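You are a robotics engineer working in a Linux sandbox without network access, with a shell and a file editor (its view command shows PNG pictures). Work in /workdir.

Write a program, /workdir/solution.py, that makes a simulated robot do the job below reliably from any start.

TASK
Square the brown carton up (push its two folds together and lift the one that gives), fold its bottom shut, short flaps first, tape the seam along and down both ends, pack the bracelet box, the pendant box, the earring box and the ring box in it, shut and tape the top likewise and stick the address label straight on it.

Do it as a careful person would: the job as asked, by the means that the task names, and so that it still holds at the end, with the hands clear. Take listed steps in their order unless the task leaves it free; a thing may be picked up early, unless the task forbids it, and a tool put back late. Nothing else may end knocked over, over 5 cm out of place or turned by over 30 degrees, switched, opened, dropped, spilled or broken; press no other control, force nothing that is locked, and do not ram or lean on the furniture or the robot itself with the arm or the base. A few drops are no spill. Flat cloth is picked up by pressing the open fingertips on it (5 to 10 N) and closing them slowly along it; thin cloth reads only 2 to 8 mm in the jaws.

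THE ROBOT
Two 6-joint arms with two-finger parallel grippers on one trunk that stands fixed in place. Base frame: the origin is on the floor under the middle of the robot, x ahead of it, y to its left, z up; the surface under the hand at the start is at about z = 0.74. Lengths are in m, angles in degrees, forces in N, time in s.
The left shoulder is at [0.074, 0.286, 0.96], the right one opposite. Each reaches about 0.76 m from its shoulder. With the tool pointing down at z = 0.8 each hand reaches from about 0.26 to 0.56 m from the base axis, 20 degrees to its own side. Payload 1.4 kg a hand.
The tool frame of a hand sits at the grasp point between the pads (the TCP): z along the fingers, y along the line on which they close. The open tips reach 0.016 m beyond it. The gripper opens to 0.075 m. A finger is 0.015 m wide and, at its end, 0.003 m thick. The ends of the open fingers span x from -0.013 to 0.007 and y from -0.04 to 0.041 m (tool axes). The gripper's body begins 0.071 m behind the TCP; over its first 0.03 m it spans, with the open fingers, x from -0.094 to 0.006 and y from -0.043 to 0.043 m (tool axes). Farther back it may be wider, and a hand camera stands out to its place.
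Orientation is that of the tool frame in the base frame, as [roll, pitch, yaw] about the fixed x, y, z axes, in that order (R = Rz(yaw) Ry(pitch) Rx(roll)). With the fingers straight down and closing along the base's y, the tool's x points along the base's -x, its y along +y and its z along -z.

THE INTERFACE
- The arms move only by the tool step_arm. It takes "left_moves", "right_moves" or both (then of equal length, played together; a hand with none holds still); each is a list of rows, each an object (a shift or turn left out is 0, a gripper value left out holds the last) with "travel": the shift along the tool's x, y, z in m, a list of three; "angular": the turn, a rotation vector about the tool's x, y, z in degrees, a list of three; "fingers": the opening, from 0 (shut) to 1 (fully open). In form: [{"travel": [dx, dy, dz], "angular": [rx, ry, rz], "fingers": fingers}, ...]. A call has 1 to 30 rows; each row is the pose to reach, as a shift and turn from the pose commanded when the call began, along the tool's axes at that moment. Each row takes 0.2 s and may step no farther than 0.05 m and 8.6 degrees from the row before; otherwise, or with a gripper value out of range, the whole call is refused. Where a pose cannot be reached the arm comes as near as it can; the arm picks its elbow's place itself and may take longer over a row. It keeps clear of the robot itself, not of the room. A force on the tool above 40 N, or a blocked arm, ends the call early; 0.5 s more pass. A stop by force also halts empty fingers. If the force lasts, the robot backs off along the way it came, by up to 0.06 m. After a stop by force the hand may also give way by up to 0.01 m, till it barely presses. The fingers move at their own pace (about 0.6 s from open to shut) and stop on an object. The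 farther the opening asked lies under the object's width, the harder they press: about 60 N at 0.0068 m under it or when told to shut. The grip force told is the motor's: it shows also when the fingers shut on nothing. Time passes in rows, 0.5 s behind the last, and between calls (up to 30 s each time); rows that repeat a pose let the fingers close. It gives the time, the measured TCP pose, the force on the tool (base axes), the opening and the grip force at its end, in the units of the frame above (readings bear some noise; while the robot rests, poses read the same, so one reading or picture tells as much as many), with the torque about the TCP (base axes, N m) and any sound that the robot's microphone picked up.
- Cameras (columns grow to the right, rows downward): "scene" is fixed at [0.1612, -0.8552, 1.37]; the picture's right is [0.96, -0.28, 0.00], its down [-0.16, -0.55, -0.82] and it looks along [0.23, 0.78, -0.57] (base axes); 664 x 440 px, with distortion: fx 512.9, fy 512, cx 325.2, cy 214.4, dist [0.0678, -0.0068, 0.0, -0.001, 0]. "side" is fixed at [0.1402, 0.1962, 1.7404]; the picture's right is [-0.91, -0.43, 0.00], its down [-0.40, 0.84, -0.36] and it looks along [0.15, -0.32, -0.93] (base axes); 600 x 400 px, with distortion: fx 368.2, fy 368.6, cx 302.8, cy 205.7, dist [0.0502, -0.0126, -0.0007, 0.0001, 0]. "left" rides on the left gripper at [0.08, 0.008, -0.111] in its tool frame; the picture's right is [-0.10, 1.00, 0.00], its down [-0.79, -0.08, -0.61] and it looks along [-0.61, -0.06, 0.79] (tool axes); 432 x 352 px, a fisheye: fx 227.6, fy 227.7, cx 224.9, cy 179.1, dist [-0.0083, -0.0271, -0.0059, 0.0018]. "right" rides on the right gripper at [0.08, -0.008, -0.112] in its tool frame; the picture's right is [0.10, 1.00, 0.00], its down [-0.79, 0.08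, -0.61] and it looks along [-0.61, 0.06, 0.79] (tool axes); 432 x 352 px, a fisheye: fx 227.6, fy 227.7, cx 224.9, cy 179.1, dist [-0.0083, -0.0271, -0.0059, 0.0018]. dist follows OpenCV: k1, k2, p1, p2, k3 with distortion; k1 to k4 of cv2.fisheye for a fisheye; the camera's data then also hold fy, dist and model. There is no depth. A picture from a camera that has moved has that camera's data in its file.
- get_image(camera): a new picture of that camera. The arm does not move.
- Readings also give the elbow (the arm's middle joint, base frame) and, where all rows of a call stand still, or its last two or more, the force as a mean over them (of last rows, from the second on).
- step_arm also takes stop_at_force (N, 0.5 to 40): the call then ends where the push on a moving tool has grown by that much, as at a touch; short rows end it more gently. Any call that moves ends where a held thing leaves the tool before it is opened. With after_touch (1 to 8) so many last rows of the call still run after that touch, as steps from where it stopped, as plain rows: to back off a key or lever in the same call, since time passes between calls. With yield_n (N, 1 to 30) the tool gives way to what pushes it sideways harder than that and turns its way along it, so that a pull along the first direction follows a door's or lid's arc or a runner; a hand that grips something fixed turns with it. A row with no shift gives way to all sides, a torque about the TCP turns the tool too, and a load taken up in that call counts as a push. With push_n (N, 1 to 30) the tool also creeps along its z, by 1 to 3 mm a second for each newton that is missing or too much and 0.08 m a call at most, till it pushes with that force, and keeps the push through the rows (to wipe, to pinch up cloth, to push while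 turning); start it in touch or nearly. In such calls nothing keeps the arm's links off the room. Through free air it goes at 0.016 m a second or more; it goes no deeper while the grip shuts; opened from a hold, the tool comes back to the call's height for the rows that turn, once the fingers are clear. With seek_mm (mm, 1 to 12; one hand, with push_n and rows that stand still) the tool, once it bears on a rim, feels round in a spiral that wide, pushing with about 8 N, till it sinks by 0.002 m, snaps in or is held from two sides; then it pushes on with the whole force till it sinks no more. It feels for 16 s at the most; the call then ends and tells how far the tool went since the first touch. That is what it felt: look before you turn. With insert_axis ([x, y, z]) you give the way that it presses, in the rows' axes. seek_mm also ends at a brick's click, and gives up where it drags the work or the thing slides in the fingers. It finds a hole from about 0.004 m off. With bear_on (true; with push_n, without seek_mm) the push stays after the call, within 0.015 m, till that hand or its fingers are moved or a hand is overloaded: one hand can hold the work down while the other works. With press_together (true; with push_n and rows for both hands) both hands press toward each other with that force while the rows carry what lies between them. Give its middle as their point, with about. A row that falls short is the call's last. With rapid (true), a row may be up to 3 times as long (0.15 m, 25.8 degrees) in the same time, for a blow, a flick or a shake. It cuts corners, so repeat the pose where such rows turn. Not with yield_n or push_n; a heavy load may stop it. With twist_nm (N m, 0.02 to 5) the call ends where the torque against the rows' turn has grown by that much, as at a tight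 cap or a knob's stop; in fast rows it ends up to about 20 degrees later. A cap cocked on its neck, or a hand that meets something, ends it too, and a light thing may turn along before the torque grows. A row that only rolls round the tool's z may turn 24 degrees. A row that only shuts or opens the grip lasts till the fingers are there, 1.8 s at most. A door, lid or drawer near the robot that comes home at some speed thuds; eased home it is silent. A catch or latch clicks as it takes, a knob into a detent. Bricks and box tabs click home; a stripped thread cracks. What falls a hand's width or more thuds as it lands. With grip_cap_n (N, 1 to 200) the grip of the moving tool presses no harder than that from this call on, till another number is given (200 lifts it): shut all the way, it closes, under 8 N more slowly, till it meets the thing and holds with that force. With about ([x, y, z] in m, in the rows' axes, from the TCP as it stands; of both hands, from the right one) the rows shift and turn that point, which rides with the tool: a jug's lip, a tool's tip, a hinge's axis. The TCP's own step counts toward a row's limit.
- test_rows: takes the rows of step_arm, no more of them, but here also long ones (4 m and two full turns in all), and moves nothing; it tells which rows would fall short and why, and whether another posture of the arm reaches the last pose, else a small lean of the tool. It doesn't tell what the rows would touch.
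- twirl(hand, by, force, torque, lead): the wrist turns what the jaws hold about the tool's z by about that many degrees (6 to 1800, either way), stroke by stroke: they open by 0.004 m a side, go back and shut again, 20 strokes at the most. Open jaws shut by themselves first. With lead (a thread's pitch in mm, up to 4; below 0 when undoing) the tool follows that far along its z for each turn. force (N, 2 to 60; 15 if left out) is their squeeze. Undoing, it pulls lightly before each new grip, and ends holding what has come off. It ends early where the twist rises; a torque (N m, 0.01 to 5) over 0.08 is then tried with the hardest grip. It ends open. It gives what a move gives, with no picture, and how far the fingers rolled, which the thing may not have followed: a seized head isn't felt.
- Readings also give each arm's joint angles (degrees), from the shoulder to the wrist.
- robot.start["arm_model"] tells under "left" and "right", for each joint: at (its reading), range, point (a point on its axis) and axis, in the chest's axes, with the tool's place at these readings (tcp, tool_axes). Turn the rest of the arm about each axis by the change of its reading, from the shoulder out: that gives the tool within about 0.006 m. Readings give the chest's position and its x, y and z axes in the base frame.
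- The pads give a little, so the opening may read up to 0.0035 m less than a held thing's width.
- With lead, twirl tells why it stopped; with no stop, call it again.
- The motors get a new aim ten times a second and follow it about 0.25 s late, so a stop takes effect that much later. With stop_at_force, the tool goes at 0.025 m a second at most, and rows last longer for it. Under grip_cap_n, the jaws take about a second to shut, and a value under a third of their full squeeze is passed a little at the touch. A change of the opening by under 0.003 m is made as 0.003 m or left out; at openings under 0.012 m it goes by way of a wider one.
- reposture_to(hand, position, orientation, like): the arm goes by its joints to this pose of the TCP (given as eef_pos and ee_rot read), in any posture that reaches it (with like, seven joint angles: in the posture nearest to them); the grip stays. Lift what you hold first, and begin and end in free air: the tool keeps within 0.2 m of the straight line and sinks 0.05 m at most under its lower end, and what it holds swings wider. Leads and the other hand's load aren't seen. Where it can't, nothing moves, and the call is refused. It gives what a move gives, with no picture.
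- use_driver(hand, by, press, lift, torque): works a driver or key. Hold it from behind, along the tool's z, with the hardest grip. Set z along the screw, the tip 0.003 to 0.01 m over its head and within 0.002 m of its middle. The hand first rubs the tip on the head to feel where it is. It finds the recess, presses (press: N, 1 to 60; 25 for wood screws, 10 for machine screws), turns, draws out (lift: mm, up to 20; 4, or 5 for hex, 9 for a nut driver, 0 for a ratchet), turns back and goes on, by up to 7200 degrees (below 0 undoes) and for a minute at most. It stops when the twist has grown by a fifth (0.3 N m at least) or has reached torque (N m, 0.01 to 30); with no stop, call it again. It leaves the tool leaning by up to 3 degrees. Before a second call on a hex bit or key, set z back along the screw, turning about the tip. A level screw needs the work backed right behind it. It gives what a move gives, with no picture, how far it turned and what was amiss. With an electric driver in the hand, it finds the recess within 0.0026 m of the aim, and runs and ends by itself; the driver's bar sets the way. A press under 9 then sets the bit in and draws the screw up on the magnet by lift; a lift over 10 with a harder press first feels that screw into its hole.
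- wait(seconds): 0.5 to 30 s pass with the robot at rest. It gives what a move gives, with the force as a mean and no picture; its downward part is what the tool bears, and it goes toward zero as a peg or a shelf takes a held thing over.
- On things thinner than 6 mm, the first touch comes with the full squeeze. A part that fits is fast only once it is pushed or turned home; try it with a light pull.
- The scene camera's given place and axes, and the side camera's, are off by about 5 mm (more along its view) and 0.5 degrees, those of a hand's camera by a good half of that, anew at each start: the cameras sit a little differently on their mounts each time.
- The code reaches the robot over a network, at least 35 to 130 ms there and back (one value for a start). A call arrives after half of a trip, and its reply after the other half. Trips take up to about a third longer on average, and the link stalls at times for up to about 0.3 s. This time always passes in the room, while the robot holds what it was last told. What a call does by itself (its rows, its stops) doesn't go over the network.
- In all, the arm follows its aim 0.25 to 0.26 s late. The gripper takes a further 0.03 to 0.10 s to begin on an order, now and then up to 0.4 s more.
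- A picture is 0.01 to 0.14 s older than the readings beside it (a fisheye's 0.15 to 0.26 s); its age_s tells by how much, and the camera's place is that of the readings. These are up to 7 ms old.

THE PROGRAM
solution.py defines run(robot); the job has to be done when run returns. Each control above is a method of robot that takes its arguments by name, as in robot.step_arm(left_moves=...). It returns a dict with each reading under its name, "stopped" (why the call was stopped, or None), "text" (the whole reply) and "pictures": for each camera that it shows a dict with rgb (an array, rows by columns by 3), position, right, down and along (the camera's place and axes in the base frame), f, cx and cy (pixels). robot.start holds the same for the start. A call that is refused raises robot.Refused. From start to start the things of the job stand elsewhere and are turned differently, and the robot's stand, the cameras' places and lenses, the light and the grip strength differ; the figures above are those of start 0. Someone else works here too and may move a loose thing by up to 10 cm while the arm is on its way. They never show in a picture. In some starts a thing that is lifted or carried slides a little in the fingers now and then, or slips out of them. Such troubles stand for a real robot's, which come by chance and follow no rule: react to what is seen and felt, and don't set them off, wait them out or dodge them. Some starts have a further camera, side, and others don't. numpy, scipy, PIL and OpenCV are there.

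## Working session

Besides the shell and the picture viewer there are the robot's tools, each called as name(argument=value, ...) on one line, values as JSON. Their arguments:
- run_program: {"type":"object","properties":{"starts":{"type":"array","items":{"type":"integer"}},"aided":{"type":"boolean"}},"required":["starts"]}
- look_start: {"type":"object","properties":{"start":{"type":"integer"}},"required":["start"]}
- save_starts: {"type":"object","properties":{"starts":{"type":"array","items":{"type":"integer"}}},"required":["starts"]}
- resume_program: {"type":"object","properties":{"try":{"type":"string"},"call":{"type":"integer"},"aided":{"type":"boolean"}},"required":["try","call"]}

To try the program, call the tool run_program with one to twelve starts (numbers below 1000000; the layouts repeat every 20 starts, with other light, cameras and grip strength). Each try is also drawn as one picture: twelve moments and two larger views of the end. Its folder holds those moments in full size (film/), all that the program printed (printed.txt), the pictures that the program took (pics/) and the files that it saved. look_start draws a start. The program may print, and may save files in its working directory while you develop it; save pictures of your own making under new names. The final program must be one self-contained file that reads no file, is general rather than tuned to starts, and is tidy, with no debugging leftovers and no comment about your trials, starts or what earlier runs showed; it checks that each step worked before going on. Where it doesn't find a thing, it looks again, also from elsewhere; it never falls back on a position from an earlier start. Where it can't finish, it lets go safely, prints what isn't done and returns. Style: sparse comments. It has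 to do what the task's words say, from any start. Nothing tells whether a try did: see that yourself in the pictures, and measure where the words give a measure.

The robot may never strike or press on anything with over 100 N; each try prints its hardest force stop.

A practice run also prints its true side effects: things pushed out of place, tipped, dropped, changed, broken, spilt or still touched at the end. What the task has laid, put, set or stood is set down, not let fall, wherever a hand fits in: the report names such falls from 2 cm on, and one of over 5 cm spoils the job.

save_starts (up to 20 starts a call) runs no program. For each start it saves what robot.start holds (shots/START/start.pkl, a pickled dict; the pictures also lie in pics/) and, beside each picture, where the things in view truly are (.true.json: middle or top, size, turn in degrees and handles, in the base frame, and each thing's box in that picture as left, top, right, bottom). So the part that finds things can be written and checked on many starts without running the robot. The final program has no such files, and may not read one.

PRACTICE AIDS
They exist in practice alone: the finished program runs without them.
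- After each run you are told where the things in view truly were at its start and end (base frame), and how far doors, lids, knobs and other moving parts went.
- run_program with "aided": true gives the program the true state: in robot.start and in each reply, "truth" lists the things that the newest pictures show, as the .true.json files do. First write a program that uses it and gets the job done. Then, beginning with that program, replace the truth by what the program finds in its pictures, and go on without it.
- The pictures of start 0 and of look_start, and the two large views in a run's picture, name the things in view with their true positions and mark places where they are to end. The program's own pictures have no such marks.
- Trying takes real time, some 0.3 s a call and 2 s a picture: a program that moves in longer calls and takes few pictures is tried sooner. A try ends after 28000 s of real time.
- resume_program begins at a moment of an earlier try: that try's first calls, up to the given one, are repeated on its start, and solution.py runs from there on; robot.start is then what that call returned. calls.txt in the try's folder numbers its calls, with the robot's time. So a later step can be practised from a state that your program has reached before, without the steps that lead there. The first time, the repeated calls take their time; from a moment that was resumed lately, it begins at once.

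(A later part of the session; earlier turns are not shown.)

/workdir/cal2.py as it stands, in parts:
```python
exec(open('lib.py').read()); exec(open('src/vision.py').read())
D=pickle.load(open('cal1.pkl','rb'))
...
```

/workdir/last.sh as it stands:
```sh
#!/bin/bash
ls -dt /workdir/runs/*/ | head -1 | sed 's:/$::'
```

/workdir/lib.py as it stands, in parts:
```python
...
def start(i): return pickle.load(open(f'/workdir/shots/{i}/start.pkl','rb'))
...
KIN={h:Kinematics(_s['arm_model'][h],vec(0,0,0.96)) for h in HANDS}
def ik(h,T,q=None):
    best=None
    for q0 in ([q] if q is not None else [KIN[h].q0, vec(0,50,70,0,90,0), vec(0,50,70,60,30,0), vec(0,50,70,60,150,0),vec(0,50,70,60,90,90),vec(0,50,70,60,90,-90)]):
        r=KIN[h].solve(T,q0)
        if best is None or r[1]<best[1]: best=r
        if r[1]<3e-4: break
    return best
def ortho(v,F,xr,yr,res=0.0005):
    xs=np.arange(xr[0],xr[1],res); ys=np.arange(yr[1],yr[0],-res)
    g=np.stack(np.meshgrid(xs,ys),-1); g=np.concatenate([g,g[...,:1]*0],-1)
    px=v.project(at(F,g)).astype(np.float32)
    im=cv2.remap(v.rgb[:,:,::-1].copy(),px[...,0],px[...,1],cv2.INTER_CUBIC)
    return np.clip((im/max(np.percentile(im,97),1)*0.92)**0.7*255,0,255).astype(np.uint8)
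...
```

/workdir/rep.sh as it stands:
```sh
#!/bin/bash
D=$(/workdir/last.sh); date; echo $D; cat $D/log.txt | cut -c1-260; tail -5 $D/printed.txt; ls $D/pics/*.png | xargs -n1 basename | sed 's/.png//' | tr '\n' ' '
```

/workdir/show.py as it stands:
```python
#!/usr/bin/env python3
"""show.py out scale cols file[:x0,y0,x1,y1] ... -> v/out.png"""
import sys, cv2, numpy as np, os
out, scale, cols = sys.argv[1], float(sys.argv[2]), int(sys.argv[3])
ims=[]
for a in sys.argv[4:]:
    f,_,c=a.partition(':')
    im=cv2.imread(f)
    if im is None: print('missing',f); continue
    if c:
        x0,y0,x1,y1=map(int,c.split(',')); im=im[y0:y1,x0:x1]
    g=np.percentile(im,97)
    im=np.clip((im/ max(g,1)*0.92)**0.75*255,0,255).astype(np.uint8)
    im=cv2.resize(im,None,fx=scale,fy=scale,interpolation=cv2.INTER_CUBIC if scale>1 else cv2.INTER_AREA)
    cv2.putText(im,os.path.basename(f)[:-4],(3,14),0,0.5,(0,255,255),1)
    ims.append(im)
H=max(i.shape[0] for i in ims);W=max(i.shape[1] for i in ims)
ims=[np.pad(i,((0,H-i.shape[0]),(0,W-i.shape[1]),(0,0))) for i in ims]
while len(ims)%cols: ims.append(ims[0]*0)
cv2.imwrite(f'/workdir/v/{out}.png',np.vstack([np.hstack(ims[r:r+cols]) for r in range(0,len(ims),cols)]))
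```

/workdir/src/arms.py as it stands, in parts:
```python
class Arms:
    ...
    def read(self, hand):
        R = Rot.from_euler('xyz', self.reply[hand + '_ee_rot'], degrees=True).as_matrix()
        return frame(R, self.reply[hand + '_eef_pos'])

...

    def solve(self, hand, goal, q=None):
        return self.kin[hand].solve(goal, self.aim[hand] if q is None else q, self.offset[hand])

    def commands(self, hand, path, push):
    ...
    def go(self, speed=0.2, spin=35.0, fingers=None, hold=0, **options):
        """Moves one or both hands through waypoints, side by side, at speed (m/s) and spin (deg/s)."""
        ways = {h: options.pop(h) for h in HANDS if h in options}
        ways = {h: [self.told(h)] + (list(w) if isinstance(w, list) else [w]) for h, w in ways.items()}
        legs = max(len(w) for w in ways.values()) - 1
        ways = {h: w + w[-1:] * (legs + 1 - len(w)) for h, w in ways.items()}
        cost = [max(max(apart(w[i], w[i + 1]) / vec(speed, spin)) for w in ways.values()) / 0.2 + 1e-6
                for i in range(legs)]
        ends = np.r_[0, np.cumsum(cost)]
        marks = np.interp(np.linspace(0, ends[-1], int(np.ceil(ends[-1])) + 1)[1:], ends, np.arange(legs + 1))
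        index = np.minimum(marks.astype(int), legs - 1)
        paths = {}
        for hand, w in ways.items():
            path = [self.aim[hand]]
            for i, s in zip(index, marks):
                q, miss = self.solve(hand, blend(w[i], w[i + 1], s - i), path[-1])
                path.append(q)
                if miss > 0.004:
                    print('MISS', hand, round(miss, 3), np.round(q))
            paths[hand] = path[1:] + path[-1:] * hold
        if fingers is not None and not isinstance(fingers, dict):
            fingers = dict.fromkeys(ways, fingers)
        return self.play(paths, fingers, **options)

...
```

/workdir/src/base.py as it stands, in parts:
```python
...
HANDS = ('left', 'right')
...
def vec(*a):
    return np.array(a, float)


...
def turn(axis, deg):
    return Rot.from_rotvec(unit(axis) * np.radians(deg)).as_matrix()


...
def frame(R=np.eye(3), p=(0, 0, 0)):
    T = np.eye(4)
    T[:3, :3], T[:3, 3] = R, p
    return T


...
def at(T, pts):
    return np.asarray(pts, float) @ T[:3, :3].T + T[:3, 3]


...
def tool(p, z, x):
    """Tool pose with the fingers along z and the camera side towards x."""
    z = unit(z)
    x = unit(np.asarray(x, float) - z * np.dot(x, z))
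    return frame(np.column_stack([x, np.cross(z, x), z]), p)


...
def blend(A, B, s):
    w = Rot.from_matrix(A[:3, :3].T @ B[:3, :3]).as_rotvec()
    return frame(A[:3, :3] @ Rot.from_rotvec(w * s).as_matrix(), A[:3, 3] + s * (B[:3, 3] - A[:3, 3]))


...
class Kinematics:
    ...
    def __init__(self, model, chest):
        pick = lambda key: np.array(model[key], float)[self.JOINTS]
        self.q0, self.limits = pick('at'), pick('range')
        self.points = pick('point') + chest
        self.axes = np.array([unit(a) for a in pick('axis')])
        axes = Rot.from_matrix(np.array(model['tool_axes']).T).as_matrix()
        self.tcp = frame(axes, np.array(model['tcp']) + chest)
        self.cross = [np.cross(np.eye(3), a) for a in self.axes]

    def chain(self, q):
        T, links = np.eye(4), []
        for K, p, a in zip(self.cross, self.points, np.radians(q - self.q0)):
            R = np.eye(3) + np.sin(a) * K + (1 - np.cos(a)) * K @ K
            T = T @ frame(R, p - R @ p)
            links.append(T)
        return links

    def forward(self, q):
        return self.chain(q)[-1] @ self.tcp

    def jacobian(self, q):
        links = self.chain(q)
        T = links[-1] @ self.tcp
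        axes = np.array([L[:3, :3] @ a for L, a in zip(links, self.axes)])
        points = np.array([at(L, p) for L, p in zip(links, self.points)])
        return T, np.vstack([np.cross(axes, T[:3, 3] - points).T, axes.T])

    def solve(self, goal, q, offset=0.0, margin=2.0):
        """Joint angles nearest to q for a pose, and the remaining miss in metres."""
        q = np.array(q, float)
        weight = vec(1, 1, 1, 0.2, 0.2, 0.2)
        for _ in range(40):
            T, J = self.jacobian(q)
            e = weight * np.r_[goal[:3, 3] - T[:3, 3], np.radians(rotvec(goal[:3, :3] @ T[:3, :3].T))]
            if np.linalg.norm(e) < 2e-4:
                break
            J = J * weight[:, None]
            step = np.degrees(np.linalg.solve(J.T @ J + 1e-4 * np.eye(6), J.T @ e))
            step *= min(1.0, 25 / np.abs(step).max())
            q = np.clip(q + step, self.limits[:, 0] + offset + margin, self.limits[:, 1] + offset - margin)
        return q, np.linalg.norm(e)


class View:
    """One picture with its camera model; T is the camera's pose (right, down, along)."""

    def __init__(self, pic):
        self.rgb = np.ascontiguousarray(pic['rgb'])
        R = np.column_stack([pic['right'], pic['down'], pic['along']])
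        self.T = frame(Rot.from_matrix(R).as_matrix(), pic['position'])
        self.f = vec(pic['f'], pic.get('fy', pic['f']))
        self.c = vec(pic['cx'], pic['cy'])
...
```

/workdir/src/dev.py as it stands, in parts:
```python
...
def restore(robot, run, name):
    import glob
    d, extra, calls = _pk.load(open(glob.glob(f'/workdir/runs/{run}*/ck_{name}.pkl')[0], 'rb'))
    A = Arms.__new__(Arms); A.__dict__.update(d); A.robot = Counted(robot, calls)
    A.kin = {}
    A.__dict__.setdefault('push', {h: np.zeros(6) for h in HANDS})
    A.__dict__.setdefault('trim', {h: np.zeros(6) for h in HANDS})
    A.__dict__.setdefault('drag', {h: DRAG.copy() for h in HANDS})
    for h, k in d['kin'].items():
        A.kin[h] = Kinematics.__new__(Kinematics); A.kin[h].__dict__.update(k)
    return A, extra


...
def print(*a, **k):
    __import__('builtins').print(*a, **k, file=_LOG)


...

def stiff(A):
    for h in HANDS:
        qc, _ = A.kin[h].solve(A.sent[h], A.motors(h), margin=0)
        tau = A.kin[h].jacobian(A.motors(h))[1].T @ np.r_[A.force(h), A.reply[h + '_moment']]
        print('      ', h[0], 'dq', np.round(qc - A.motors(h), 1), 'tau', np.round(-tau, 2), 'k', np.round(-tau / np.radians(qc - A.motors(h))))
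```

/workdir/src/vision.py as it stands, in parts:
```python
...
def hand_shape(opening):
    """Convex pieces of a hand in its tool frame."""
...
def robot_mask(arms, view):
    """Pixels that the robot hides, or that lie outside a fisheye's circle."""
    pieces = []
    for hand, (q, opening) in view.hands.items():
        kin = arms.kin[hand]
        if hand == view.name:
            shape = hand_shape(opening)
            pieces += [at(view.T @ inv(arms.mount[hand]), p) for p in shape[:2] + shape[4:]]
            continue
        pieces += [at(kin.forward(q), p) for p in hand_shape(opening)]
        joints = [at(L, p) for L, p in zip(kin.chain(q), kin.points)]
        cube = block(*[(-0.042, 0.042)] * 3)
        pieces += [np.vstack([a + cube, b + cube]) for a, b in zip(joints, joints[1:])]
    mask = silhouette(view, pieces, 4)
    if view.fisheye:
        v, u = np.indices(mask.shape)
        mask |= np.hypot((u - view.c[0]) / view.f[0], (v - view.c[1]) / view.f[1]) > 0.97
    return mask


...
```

resume_program(try="027_start17", call=47, aided=true)

```text
start 17: the program ran to its end; ended at 119 s after 32 calls; force stops 0; side effects: parcel front bottom is still touched; picture: runs/028_start17/film.png
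truly, at the start (base frame, m): brown carton middle [0.468, -0.131, 0.742], turned -91.0 degrees; bracelet box middle [0.666, -0.05, 0.753], turned 44.0 degrees; brown carton inside top [0.426, -0.131, 0.813], turned -91.0 degrees; pendant box middle [0.543, 0.116, 0.755], turned 130.0 degrees; earring box middle [0.398, 0.126, 0.754], turned -22.0 degrees; ring box middle [0.356, 0.236, 0.759], turned -83.0 degrees; address label middle [0.639, 0.101, 0.815], turned -88.0 degrees; brown carton front bottom flap middle [0.384, -0.13, 0.742], turned to 0.0 degrees (shut 90.0, open 0.0); brown carton left bottom flap middle [0.389, -0.1, 0.748], turned to 0.0 degrees (shut 90.0, open 0.0); brown carton back bottom flap middle [0.382, -0.27, 0.751], turned to 0.0 degrees (shut 90.0, open 0.0); care box middle [0.475, 0.455, 0.755], turned -90.0 degrees; brown carton left wall middle [0.469, -0.101, 0.748], turned to 2.0 degrees (shut 90.0, open 0.0); brown carton right bottom flap middle [0.386, -0.3, 0.744], turned to -0.0 degrees (shut 90.0, open 0.0); brown carton back wall middle [0.466, -0.271, 0.751], turned to 178.0 degrees (shut 90.0, open 0.0); brown carton right wall middle [0.466, -0.302, 0.744], turned to 2.0 degrees (shut 90.0, open 0.0); brown carton left top flap middle [0.549, -0.103, 0.748], turned to 0.0 degrees (shut 90.0, open 0.0)
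truly, at the end (base frame, m): brown carton middle [0.477, -0.128, 0.742], turned -89.0 degrees; bracelet box middle [0.666, -0.05, 0.753], turned 44.0 degrees; brown carton inside top [0.434, -0.129, 0.813], turned -89.0 degrees; pendant box middle [0.543, 0.116, 0.755], turned 130.0 degrees; earring box middle [0.398, 0.126, 0.754], turned -22.0 degrees; ring box middle [0.356, 0.236, 0.759], turned -83.0 degrees; address label middle [0.639, 0.101, 0.815], turned -88.0 degrees; brown carton front bottom flap middle [0.393, -0.13, 0.742], turned to -0.1 degrees (shut 90.0, open 0.0); brown carton right bottom flap middle [0.399, -0.242, 0.812], turned to 1.5 degrees (shut 90.0, open 0.0); brown carton left bottom flap middle [0.395, -0.04, 0.813], turned to 0.1 degrees (shut 90.0, open 0.0); brown carton back bottom flap middle [0.393, -0.153, 0.884], turned to -1.1 degrees (shut 90.0, open 0.0); brown carton right wall middle [0.479, -0.241, 0.812], turned to 80.6 degrees (shut 90.0, open 0.0); brown carton left wall middle [0.474, -0.038, 0.813], turned to 80.6 degrees (shut 90.0, open 0.0); brown carton back wall middle [0.477, -0.151, 0.884], turned to 99.4 degrees (shut 90.0, open 0.0); red tape gun middle [0.509, -0.485, 0.769], turned 21.0 degrees; brown carton front top flap middle [0.56, -0.126, 0.742], turned to 0.6 degrees (shut 90.0, open 0.0)
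truly, parts that move: brown carton front bottom flap turns from 90 (shut) to 0 (open) degrees: 0 at the start, -1.4 to 0.1 on the way, -0.1 at the end; brown carton left bottom flap turns from 90 (shut) to 0 (open) degrees: 0 at the start, 0 to 0.1 on the way, 0.1 at the end; brown carton back bottom flap turns from 90 (shut) to 0 (open) degrees: 0 at the start, -1.2 to 0 on the way, -1.1 at the end; brown carton left wall turns from 90 (shut) to 0 (open) degrees: 2 at the start, 2 to 132.9 on the way, 80.6 at the end; brown carton right bottom flap turns from 90 (shut) to 0 (open) degrees: -0 at the start, -0.1 to 6 on the way, 1.5 at the end; brown carton back wall turns from 90 (shut) to 0 (open) degrees: 178 at the start, 47.1 to 178 on the way, 99.4 at the end; brown carton right wall turns from 90 (shut) to 0 (open) degrees: 2 at the start, 2 to 132.9 on the way, 80.6 at the end; brown carton left top flap turns from 90 (shut) to 0 (open) degrees: 0 at the start, 0 to 0 on the way, 0 at the end
```

```bash
cd /workdir; ./rep.sh
```

```text
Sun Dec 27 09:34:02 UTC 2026
/workdir/runs/028_start17
[77.4] lean stop=None | l p[ 0.356 -0.133  0.759] lag[-1 -4  1] 1.7d F[-2  0 14] w0.0 | r p[ 0.391 -0.368  0.795] lag[  4 -16  -5] 3.2d F[ 0 -6 -6] w0.0
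    kbf=-1 kw=163 fbf=-0 lbf=0 lw=17 rbf=2 rtf=-0 rw=17 ([0.475, -0.131, 0.742], -89.0, 0)
[81.0] t70 stop=None | r p[ 0.391 -0.288  0.87 ] lag[  4 -11   0] 2.5d F[ 6 -5  2] w0.0
    kbf=-1 ktf=0 kw=114 fbf=0 lbf=0 lw=66 rbf=4 rtf=-0 rw=66 ([0.476, -0.128, 0.742], -89.0, 0)
    kbf=-1 kw=152 fbf=-0 ftf=0 lbf=0 ltf=0 lw=28 rbf=2 ([0.476, -0.128, 0.742], -89.0, 0)
[88.0] t100 stop=None | r p[ 0.386 -0.225  0.868] lag[-1 -7 -3] 1.6d F[ 8 -4 -1] w0.0
    kbf=-1 ktf=0 kw=86 fbf=-0 ftf=0 lbf=0 lw=94 rbf=6 rtf=-0 ([0.476, -0.128, 0.742], -89.0, 0)
    kbf=-1 kw=139 fbf=-0 ftf=0 lbf=0 lw=41 rbf=1 rtf=-0 ([0.476, -0.128, 0.742], -89.0, 0)
[96.0] t115 stop=None | r p[ 0.387 -0.195  0.862] lag[-1 -6 -2] 1.7d F[-1 -3  4] w0.0
    kbf=-1 ktf=0 kw=70 fbf=-0 ftf=0 lbf=0 lw=110 rbf=6 rtf=-0 ([0.476, -0.128, 0.742], -89.0, 0)
    kbf=-1 kw=126 fbf=-0 lbf=0 lw=54 rbf=1 rtf=-0 rw=54 ([0.476, -0.128, 0.742], -89.0, 0)
[104.7] t125 stop=None | r p[ 0.385 -0.176  0.854] lag[-2 -5 -1] 1.4d F[ 0 -2  4] w0.0
    kbf=-1 kw=58 fbf=-1 ftf=0 lbf=0 lw=122 rbf=5 rtf=-0 rw=122 ([0.476, -0.128, 0.742], -89.0, 0)
    kbf=-1 kw=113 fbf=-0 lbf=0 lw=67 rbf=1 rtf=-0 rw=67 ([0.476, -0.128, 0.742], -89.0, 0)
[113.9] t135 stop=None | r p[ 0.385 -0.16   0.841] lag[-3 -5 -1] 1.2d F[ 0 -2  4] w0.0
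    kbf=-1 kw=47 fbf=-1 ftf=1 lbf=0 lw=133 rbf=5 rtf=-0 rw=133 ([0.476, -0.128, 0.742], -89.0, 1)
    kbf=-1 kw=99 fbf=-0 ftf=1 lbf=0 lw=81 rbf=2 rw=81 ([0.477, -0.128, 0.742], -89.0, 0)
CHECKPOINT over call 79
066_side 069_scene 072_side 076_scene 079_side 083_scene 086_side 090_scene 093_side 097_scene 
```

```bash
cd /workdir
ls runs/002_start0/pics/*.png runs/003_start0/pics/*.png runs/004_start8/pics/*.png | xargs -n1 basename | tr '\n' ' '; ls v; ls runs/003_start0
```

```text
000_left.png 000_right.png 000_scene.png 000_side.png 003_right.png 004_scene.png 005_side.png 007_right.png 000_left.png 000_right.png 000_scene.png 000_side.png 002_right.png 004_right.png 007_right.png 009_right.png 011_right.png 014_left.png 016_left.png 000_left.png 000_right.png 000_scene.png 000_side.png 003_right.png 005_right.png 008_right.png 010_right.png 013_right.png 015_right.png 017_right.png 020_right.png 022_right.png 024_right.png 027_right.png 029_right.png 031_right.png 034_right.png 036_right.png 038_right.png 041_right.png 043_right.png 045_right.png 048_right.png 050_right.png 053_right.png a.png
all_scene0.png
all_scene1.png
all_side0.png
all_side1.png
board.png
m.png
s0_left.png
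s0_right.png
s0_scene.png
s0_side.png
calls.txt
film
film.png
pics
printed.txt
solution.py
```

```bash
cd /workdir; D=runs/003_start0/pics; ./show.py a 1.3 3 $D/002_right.png $D/004_right.png $D/007_right.png $D/009_right.png $D/011_right.png runs/002_start0/pics/007_right.png
```

```text
(no output)
```

View /workdir/v/a.png

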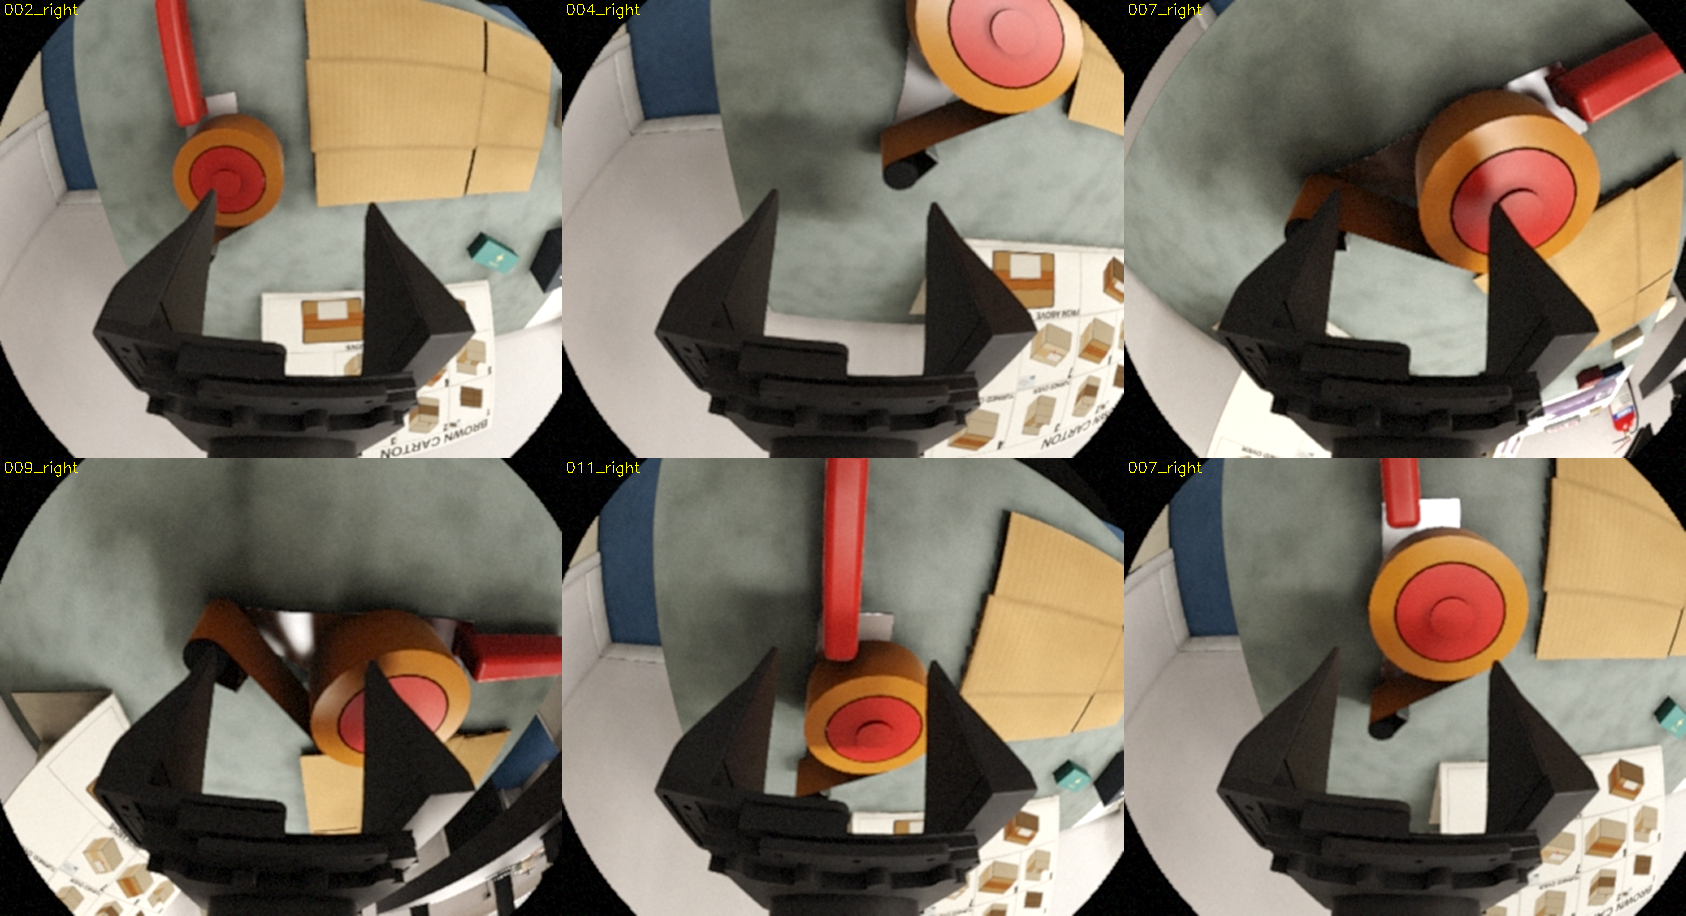

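```bash
cd /workdir; cat > t.py <<'E'
exec(open('lib.py').read())
import builtins; P=builtins.print
ROLLER=vec(0.141,-0.05,0)
def gun_pose(c,s,p,gam):
    # c centre of top, s travel direction, p=(along,up) roller centre, gam angle of gun x in (s,u)
    g=np.radians(gam); x=s*np.cos(g)+Z*np.sin(g); y=s*np.sin(g)-Z*np.cos(g)
    R=np.column_stack([x,y,np.cross(x,y)]); return frame(R,c+s*p[0]+Z*p[1]-R@ROLLER)
path=[((-0.113,-0.045),-70),((-0.113,0.0),-70),((-0.09,0.0125),-75),((0,0.0125),-110),((0.1,0.0125),-150),((0.113,-0.05),-150),((0.13,-0.05),-110)]
k=KIN['right']
for top in (0.836,0.907):
  for tilt in (-20,0,20,40):
    G=tool((-0.07,-0.018,-0.004),turn(Y,-tilt)@-Z,-X)
    P('top',top,'tilt',tilt)
    for cx,cy in ((0.33,-0.1),(0.33,-0.2),(0.4,-0.05),(0.4,-0.15),(0.4,-0.25),(0.47,-0.1),(0.47,-0.2)):
        s=''
        for yaw in range(60,211,15):
            q=None; worst=99; minx=9
            for p,gam in path:
                T=gun_pose(vec(cx,cy,top),turn(Z,yaw)@X,p,gam)@G
                q,m=k.solve(T,vec(0,-20,50,0,90,0) if q is None else q)
                if m>0.002: worst=-1; break
                worst=min(worst,np.min(np.minimum(q-k.limits[:,0],k.limits[:,1]-q)))
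                pts=at(T,np.vstack(hand_shape(0.02))); low=pts[pts[:,2]<0.88]
                if len(low): minx=min(minx,low[:,0].min())
            s+='  . ' if worst<0 else f'{worst:3.0f}'+('!' if minx<0.18 else ' ')
        P('   ',cx,cy,s)
P('yaws',list(range(60,211,15)))
E
timeout 500 python3 t.py
```

```text
top 0.836 tilt -20
    0.33 -0.1   .   .   .   .   .   .   .   .   .   .   . 
    0.33 -0.2   .   .   .   .   .   .   .   .   .   .   . 
    0.4 -0.05   .   .   .   .   .   .   .   .   .   .   . 
    0.4 -0.15   .   .   .   .   .   .   .   .   .   .   . 
    0.4 -0.25   .   .   .   .   .   .   .   .   .   .   . 
    0.47 -0.1   .   .   .   .   .   .   .   .   .   .   . 
    0.47 -0.2   .   .   .   .   .   .   .   .   .   .   . 
top 0.836 tilt 0
    0.33 -0.1   .   .   .   .   .   .   .   .   .   .   . 
    0.33 -0.2   .   .   .   .   .   .   .   .   .   .   . 
    0.4 -0.05   .   .   .   .   .   .   .   .   .   .   . 
    0.4 -0.15   .   .   .   .   .   .   .   .   .   .   . 
    0.4 -0.25   .   .   .   .   .   .   .   .   .   .   . 
    0.47 -0.1   .   .   .   .   .   .   .   .   .   .   . 
    0.47 -0.2   .   .   .   .   .   .   .   .   .   .   . 
top 0.836 tilt 20
    0.33 -0.1   .   .   .   .   .   .   .   .   .   .   . 
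    0.33 -0.2   .   .   .   .   .   .   .   .   .   .   . 
    0.4 -0.05   .   .   .   .   .   .   .   .   .   .   . 
    0.4 -0.15   .   .   .   .   .   .   .   .   .   .   . 
    0.4 -0.25   .   .   .   .   .   .   .   .   .   .   . 
    0.47 -0.1   .   .   .   .   .   .   .   .   .   .   . 
    0.47 -0.2   .   .   .   .   .   .   .   .   .   .   . 
top 0.836 tilt 40
    0.33 -0.1   .   .   .   .   .   .   .   .   .   .   . 
    0.33 -0.2   .   .   .   .   .   .   .   .   .   .   . 
    0.4 -0.05   .   .   .   .   .   .   .   .   .   .   . 
    0.4 -0.15   .   .   .   .   .   .   .   .   .   .   . 
    0.4 -0.25   .   .   .   .   .   .   .   .   .   .   . 
    0.47 -0.1   .   .   .   .   .   .   .   .   .   .   . 
    0.47 -0.2   .   .   .   .   .   .   .   .   .   .   . 
top 0.907 tilt -20
    0.33 -0.1   .   .   .   .   .   .   .   .   .   .   . 
    0.33 -0.2   .   .   .   .   .   .   .   .   .   .   . 
    0.4 -0.05   .   .   .   .   .   .   .   .   .   .   . 
    0.4 -0.15   .   .   .   .   .   .   .   .   .   .   . 
    0.4 -0.25   .   .   .   .   .   .   .   .   .   .   . 
    0.47 -0.1   .   .   .   .   .   .   .   .   .   .   . 
    0.47 -0.2   .   .   .   .   .   .   .   .   .   .   . 
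top 0.907 tilt 0
    0.33 -0.1   .   .   .   .   .   .   .   .   .   .   . 
    0.33 -0.2   .   .   .   .   .   .   .   .   .   .   . 
    0.4 -0.05   .   .   .   .   .   .   .   .   .   .   . 
    0.4 -0.15   .   .   .   .   .   .   .   .   .   .   . 
    0.4 -0.25   .   .   .   .   .   .   .   .   .   .   . 
    0.47 -0.1   .   .   .   .   .   .   .   .   .   .   . 
    0.47 -0.2   .   .   .   .   .   .   .   .   .   .   . 
top 0.907 tilt 20
    0.33 -0.1   .   .   .   .   .   .   .   .   .   .   . 
    0.33 -0.2   .   .   .   .   .   .   .   .   .   .   . 
    0.4 -0.05   .   .   .   .   .   .   .   .   .   .   . 
    0.4 -0.15   .   .   .   .   .   .   .   .   .   .   . 
    0.4 -0.25   .   .   .   .   .   .   .   .   .   .   . 
    0.47 -0.1   .   .   .   .   .   .   .   .   .   .   . 
    0.47 -0.2   .   .   .   .   .   .   .   .   .   .   . 
top 0.907 tilt 40
    0.33 -0.1   .   .   .   .   .   .   .   .   .   .   . 
    0.33 -0.2   .   .   .   .   .   .   .   .   .   .   . 
    0.4 -0.05   .   .   .   .   .   .   .   .   .   .   . 
    0.4 -0.15   .   .   .   .   .   .   .   .   .   .   . 
    0.4 -0.25   .   .   .   .   .   .   .   .   .   .   . 
    0.47 -0.1   .   .   .   .   .   .   .   .   .   .   . 
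    0.47 -0.2   .   .   .   .   .   .   .   .   .   .   . 
yaws [60, 75, 90, 105, 120, 135, 150, 165, 180, 195, 210]
```

```bash
cd /workdir; cat > t.py <<'E'
exec(open('lib.py').read())
import builtins; P=builtins.print
for i in (0,8):
  s=start(i)
  for h in HANDS:
    k=Kinematics(s['arm_model'][h],vec(*s['chest position']))
    q=vec(0,0,90,0,90,0); L=k.chain(q)
    P(i,h,s['chest position']); P(np.hstack([np.array([at(l,p) for l,p in zip(L,k.points)]),np.array([l[:3,:3]@a for l,a in zip(L,k.axes)])])); P(k.forward(q)[:3])
E
python3 t.py
```

```text
0 left [0.0, 0.0, 0.96]
[[ 0.06    0.3     0.9191  0.      0.     -1.    ]
 [ 0.08    0.3     0.96    0.0001  1.     -0.    ]
 [ 0.08    0.2999  1.224   0.0001  1.      0.    ]
 [ 0.325   0.2999  1.284   0.0001  1.      0.    ]
 [ 0.399   0.3     1.3234 -0.0001  0.      1.    ]
 [ 0.4342  0.3     1.2839 -1.      0.     -0.0001]]
[[ 0.      0.      1.      0.5652]
 [-0.0001  1.     -0.      0.3   ]
 [-1.     -0.0001  0.      1.24  ]]
0 right [0.0, 0.0, 0.96]
[[ 0.06   -0.3     0.9191  0.      0.      1.    ]
 [ 0.08   -0.3     0.96    0.      1.     -0.    ]
 [ 0.08   -0.3     1.224   0.      1.     -0.    ]
 [ 0.325  -0.3     1.284   0.      1.     -0.    ]
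 [ 0.399  -0.3001  1.3235 -0.      0.     -1.    ]
 [ 0.4343 -0.3     1.284   1.      0.     -0.    ]]
[[-0.     -0.      1.      0.5653]
 [ 0.0001  1.      0.     -0.3   ]
 [-1.      0.0001 -0.      1.24  ]]
8 left [-0.0, -0.0001, 0.9601]
[[ 0.06    0.2999  0.9192  0.      0.     -1.    ]
 [ 0.08    0.2998  0.9601 -0.      1.      0.    ]
 [ 0.08    0.2999  1.2241 -0.      1.     -0.    ]
 [ 0.325   0.2998  1.2841 -0.      1.     -0.    ]
 [ 0.399   0.2999  1.3236  0.     -0.      1.    ]
 [ 0.4342  0.2999  1.2841 -1.     -0.0001  0.0001]]
[[-0.     -0.0001  1.      0.5653]
 [ 0.0001  1.      0.0001  0.2999]
 [-1.      0.0001 -0.      1.2401]]
8 right [-0.0, -0.0001, 0.9601]
[[ 0.06   -0.3001  0.9192  0.      0.      1.    ]
 [ 0.08   -0.3001  0.9601 -0.0001  1.      0.    ]
 [ 0.08   -0.3001  1.224  -0.0001  1.     -0.    ]
 [ 0.325  -0.3001  1.2841 -0.0001  1.     -0.    ]
 [ 0.3989 -0.3001  1.3236  0.      0.     -1.    ]
 [ 0.4343 -0.3001  1.2841  1.      0.      0.    ]]
[[ 0.     -0.      1.      0.5653]
 [ 0.      1.      0.     -0.3001]
 [-1.      0.      0.      1.2401]]
```

```bash
cd /workdir; python3 - <<'E'
s=open('src/base.py').read()
i=s.index("    def solve(self, goal, q, offset=0.0, margin=2.0):"); j=s.index("class View:")
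s=s[:i]+'''    def solve(self, T, offset=0.0):
        """Joint angles for poses (any leading shape), and how many degrees are left to the nearest joint limit."""
        x, z = T[..., :3, 0], T[..., :3, 2]
        wrist = T[..., :3, 3] - self.hand[0] * x - self.hand[2] * z - self.points[0]
        bearing = np.arctan2(wrist[..., 1], wrist[..., 0])
        c, s = np.cos(bearing), np.sin(bearing)
        out, across = c * z[..., 0] + s * z[..., 1], c * z[..., 1] - s * z[..., 0]
        pitch, yaw = np.arctan2(-z[..., 2], out), np.arcsin(np.clip(across, -1, 1))
        up = np.stack([c * np.sin(pitch), s * np.sin(pitch), np.cos(pitch)], -1)
        roll = np.arctan2((T[..., :3, 1] * up).sum(-1), -(x * up).sum(-1))
        r = np.hypot(wrist[..., 0], wrist[..., 1]) - self.neck * np.cos(pitch) - self.shoulder[0]
        h = wrist[..., 2] + self.neck * np.sin(pitch) - self.shoulder[2]
        a, b = self.upper, np.hypot(self.fore[0], self.fore[2])
        stretch = (r * r + h * h - a * a - b * b) / (2 * a * b)
        bend = np.arccos(np.clip(stretch, -1, 1))
        lean = np.arctan2(r, h) - np.arctan2(b * np.sin(bend), a + b * np.cos(bend))
        elbow = bend + np.arctan2(self.fore[2], self.fore[0])
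        side = self.axes[0, 2]
        q = np.degrees(np.stack([side * bearing, lean, elbow, pitch - lean - elbow + np.pi / 2,
                                 np.pi / 2 - side * yaw, side * roll], -1))
        room = np.minimum(q - offset - self.limits[:, 0], self.limits[:, 1] - q + offset).min(-1)
        return q, np.minimum(room, (0.96 - stretch) * 100)


'''+s[j:]
s=s.replace('''        self.cross = [np.cross(np.eye(3), a) for a in self.axes]
''','''        self.cross = [np.cross(np.eye(3), a) for a in self.axes]
        level = vec(0, 0, 90, 0, 90, 0)
        p, T = self.joint_places(level), self.forward(level)
        self.shoulder, self.upper, self.fore, self.neck = p[1] - p[0], p[2, 2] - p[1, 2], p[3] - p[2], p[4, 0] - p[3, 0]
        self.hand = (T[:3, 3] - p[3] - self.neck * X) @ T[:3, :3]
''')
s=s.replace('''    def jacobian(self, q):''','''    def joint_places(self, q):
        return np.array([at(L, p) for L, p in zip(self.chain(q), self.points)])

    def jacobian(self, q):''')
s=s.replace("        points = np.array([at(L, p) for L, p in zip(links, self.points)])\n        return T, np.vstack([np.cross(axes, T[:3, 3] - points).T, axes.T])","        points = np.array([at(L, p) for L, p in zip(links, self.points)])\n        return T, np.vstack([np.cross(axes, T[:3, 3] - points).T, axes.T])")
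open('src/base.py','w').write(s)
s=open('src/vision.py').read()
s=s.replace("joints = [at(L, p) for L, p in zip(kin.chain(q), kin.points)]","joints = kin.joint_places(q)")
open('src/vision.py','w').write(s)
s=open('src/arms.py').read()
s=s.replace('''    def solve(self, hand, goal, q=None):
        return self.kin[hand].solve(goal, self.aim[hand] if q is None else q, self.offset[hand])
''','''    def solve(self, hand, goal):
        return self.kin[hand].solve(goal, self.offset[hand])
''')
s=s.replace('''            path = [self.aim[hand]]
            for i, s in zip(index, marks):
                q, miss = self.solve(hand, blend(w[i], w[i + 1], s - i), path[-1])
                path.append(q)
                if miss > 0.004:
                    print('MISS', hand, round(miss, 3), np.round(q))
            paths[hand] = path[1:] + path[-1:] * hold
''','''            path, room = self.solve(hand, np.array([blend(w[i], w[i + 1], s - i) for i, s in zip(index, marks)]))
            if room.min() < 0:
                print('MISS', hand, round(room.min(), 1), np.round(path[room.argmin()]))
            paths[hand] = list(path) + [path[-1]] * hold
''')
open('src/arms.py','w').write(s)
s=open('src/dev.py').read()
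s=s.replace('''    for h, k in d['kin'].items():
        A.kin[h] = Kinematics.__new__(Kinematics); A.kin[h].__dict__.update(k)
''','''    s0 = _pk.load(open('/workdir/shots/0/start.pkl', 'rb'))
    for h, k in d['kin'].items():
        A.kin[h] = Kinematics(s0['arm_model'][h], vec(0, 0, 0.96))
        if 'neck' in k: A.kin[h].__dict__.update(k)
''')
s=s[:s.index('def stiff(A)')]
open('src/dev.py','w').write(s)
s=open('lib.py').read()
i=s.index('def ik('); j=s.index('def ortho')
s=s[:i]+"def ik(h,T): return KIN[h].solve(T)\nimport builtins; P=builtins.print\n"+s[j:]
open('lib.py','w').write(s)
E
cat > t.py <<'E'
exec(open('lib.py').read())
rng=np.random.default_rng(0)
for h in HANDS:
    k=KIN[h]; P(k.shoulder,k.upper,k.fore,k.neck,k.hand)
    for _ in range(3):
        q=rng.uniform((-60,-20,40,-60,20,-110),(60,60,130,80,160,110)); P(q.round(1),(k.solve(k.forward(q))[0]-q).round(2))
ROLLER=vec(0.141,-0.05,0)
def gun_pose(c,s,p,gam):
    g=np.radians(gam); x=s*np.cos(g)+Z*np.sin(g); y=s*np.sin(g)-Z*np.cos(g)
    R=np.column_stack([x,y,np.cross(x,y)]); return frame(R,c+s*p[0]+Z*p[1]-R@ROLLER)
path=[((-0.113,-0.045),-85),((-0.113,0.0),-85),((-0.09,0.0125),-90),((0,0.0125),-110),((0.1,0.0125),-145),((0.113,-0.05),-145),((0.13,-0.05),-110)]
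k=KIN['right']; HP=np.vstack(hand_shape(0.02))
for top in (0.836,0.907):
  for sg,tilt in ((1,-20),(1,0),(1,20),(1,40),(-1,20),(-1,40),(-1,60)):
    G=tool((-0.045 if sg>0 else -0.06,-0.018,-0.004),turn(Y,-tilt)@-Z,X*sg)
    P('top',top,'grasp',sg,'tilt',tilt)
    for cx,cy in ((0.33,-0.1),(0.33,-0.2),(0.4,-0.05),(0.4,-0.15),(0.4,-0.25),(0.47,-0.1),(0.47,-0.2)):
        s=''
        for yaw in range(60,241,15):
            T=np.array([gun_pose(vec(cx,cy,top),turn(Z,yaw)@X,p,gam)@G for p,gam in path])
            q,m=k.solve(T); pts=np.vstack([at(t,HP) for t in T]); low=pts[pts[:,2]<0.88]
            s+='  . ' if m.min()<0 else f'{m.min():3.0f}'+('!' if len(low) and low[:,0].min()<0.18 else ' ')
        if s.replace('.','').strip(): P(f'   {cx:.2f} {cy:.2f}',s)
P('yaws         ',' '.join(f'{y:3d}' for y in range(60,241,15)))
E
timeout 500 python3 t.py
```

```text
[0.02   0.     0.0409] 0.264003490966942 [ 0.245 -0.     0.06 ] 0.07400351748862932 [0.044  0.0001 0.1662]
[ 16.4   1.6  43.7 -57.7 133.9  90.8] [-0.01  0.02 -0.03  0.02  0.    0.02]
[  12.8   38.4   88.9   70.9  134.2 -109.4] [ 0.01 -0.01  0.03 -0.02  0.    0.01]
[ 42.9 -17.3 105.7 -35.4 140.8   9.1] [-0.    0.01 -0.01  0.01 -0.    0.01]
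[0.02   0.     0.0409] 0.2640431171794002 [ 0.245 -0.     0.06 ] 0.0739931065033248 [0.044  0.     0.1663]
[-24.   13.8  42.5 -42.6 113.9  32.4] [ 0.    0.02 -0.03  0.01 -0.   -0.  ]
[ 13.8  10.7 129.7  77.3 116.   33.1] [ 0.    0.01  0.   -0.01 -0.01  0.01]
[ 22.6  11.1  52.2  41.   93.5 -41.7] [-0.    0.01 -0.01  0.   -0.    0.  ]
top 0.836 grasp 1 tilt -20
top 0.836 grasp 1 tilt 0
   0.33 -0.10   .   .   .   .  10!  .   .   .   .   .   .   .   . 
   0.33 -0.20   .   .   .   5!  .   .   .   .   .   .   .   .   . 
   0.40 -0.05   .   .   8  15  19!  6!  .   .   .   .   .   .   . 
   0.40 -0.15   .   .   4  15   3!  .   .   .   .   .   .   .   . 
   0.40 -0.25   .   .  11   1   .   .   .   .   .   .   .   .   . 
   0.47 -0.10   .   .  19  21  14   1   .   .   .   .   .   .   . 
   0.47 -0.20   6  10  19  12   .   .   .   .   .   .   .   .   . 
top 0.836 grasp 1 tilt 20
   0.33 -0.10   .   .   .  10! 14! 20! 17!  2!  .   .   .   .   . 
   0.33 -0.20   .   .   9! 11! 14! 14!  6!  3!  .   .   .   .   . 
   0.40 -0.05   .   .   .  14  21! 30! 28!  7!  .   .   .   .   . 
   0.40 -0.15   .   .  11  16  23! 23!  6!  .   .   .   .   .   . 
   0.40 -0.25   .  10  14  20  19!  4!  .   .   .   .   .   .   . 
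   0.47 -0.10   .   .   .  21  30  36  18   .   .   .   .   .   . 
   0.47 -0.20   .   .  17  26  34  17   .   .   .   .   .   .   . 
top 0.836 grasp 1 tilt 40
   0.33 -0.10   .   .   .   .   6  20  21  23   4   .   .   .   . 
   0.33 -0.20   .   .   .   .  20  20  20   8   .   .   .   .   . 
   0.40 -0.05   .   .   .   .   3  23  28   .   .   .   .   .   . 
   0.40 -0.15   .   .   .   3  20  23  27   .   .   .   .   .   . 
   0.40 -0.25   .   .   2  20  21  24   6   .   .   .   .   .   . 
   0.47 -0.10   .   .   .   .  23  27   .   .   .   .   .   .   . 
   0.47 -0.20   .   .   .  21  25  15   .   .   .   .   .   .   . 
top 0.836 grasp -1 tilt 20
top 0.836 grasp -1 tilt 40
top 0.836 grasp -1 tilt 60
top 0.907 grasp 1 tilt -20
top 0.907 grasp 1 tilt 0
   0.33 -0.10   .   3  10  13  21  20  10   .   .   .   .   .   . 
   0.33 -0.20   0   7  11  17  15   6   .   .   .   .   .   .   . 
   0.40 -0.05   .   .  16  24  32  23  19   2   .   .   .   .   . 
   0.40 -0.15   4  12  16  24  22  16   .   .   .   .   .   .   . 
   0.40 -0.25  10  13  21  21  12   .   .   .   .   .   .   .   . 
   0.47 -0.10   .   .  25  36  28  21  12   .   .   .   .   .   . 
   0.47 -0.20   8  21  28  27  20  10   .   .   .   .   .   .   . 
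top 0.907 grasp 1 tilt 20
   0.33 -0.10   .   .   .  10  14  20  25  13   6   .   .   .   . 
   0.33 -0.20   .   .   9  11  14  16  16   1   .   .   .   .   . 
   0.40 -0.05   .   .   .   7  21  30  34  15   .   .   .   .   . 
   0.40 -0.15   .   .  11  16  23  31  15   0   .   .   .   .   . 
   0.40 -0.25   .  10  14  20  26  14   6   .   .   .   .   .   . 
   0.47 -0.10   .   .   .  21  30  41  14   .   .   .   .   .   . 
   0.47 -0.20   .   .  17  26  35  24   .   .   .   .   .   .   . 
top 0.907 grasp 1 tilt 40
   0.33 -0.10   .   .   .   .   .  20  21   5   .   .   .   .   . 
   0.33 -0.20   .   .   .   .   6  19   7   .   .   .   .   .   . 
   0.40 -0.05   .   .   .   .   .  23   2   .   .   .   .   .   . 
   0.40 -0.15   .   .   .   .  20  23   .   .   .   .   .   .   . 
   0.40 -0.25   .   .   .  20  21   7   .   .   .   .   .   .   . 
   0.47 -0.10   .   .   .   .  21   .   .   .   .   .   .   .   . 
   0.47 -0.20   .   .   .  18  19   .   .   .   .   .   .   .   . 
top 0.907 grasp -1 tilt 20
top 0.907 grasp -1 tilt 40
top 0.907 grasp -1 tilt 60
yaws           60  75  90 105 120 135 150 165 180 195 210 225 240
```

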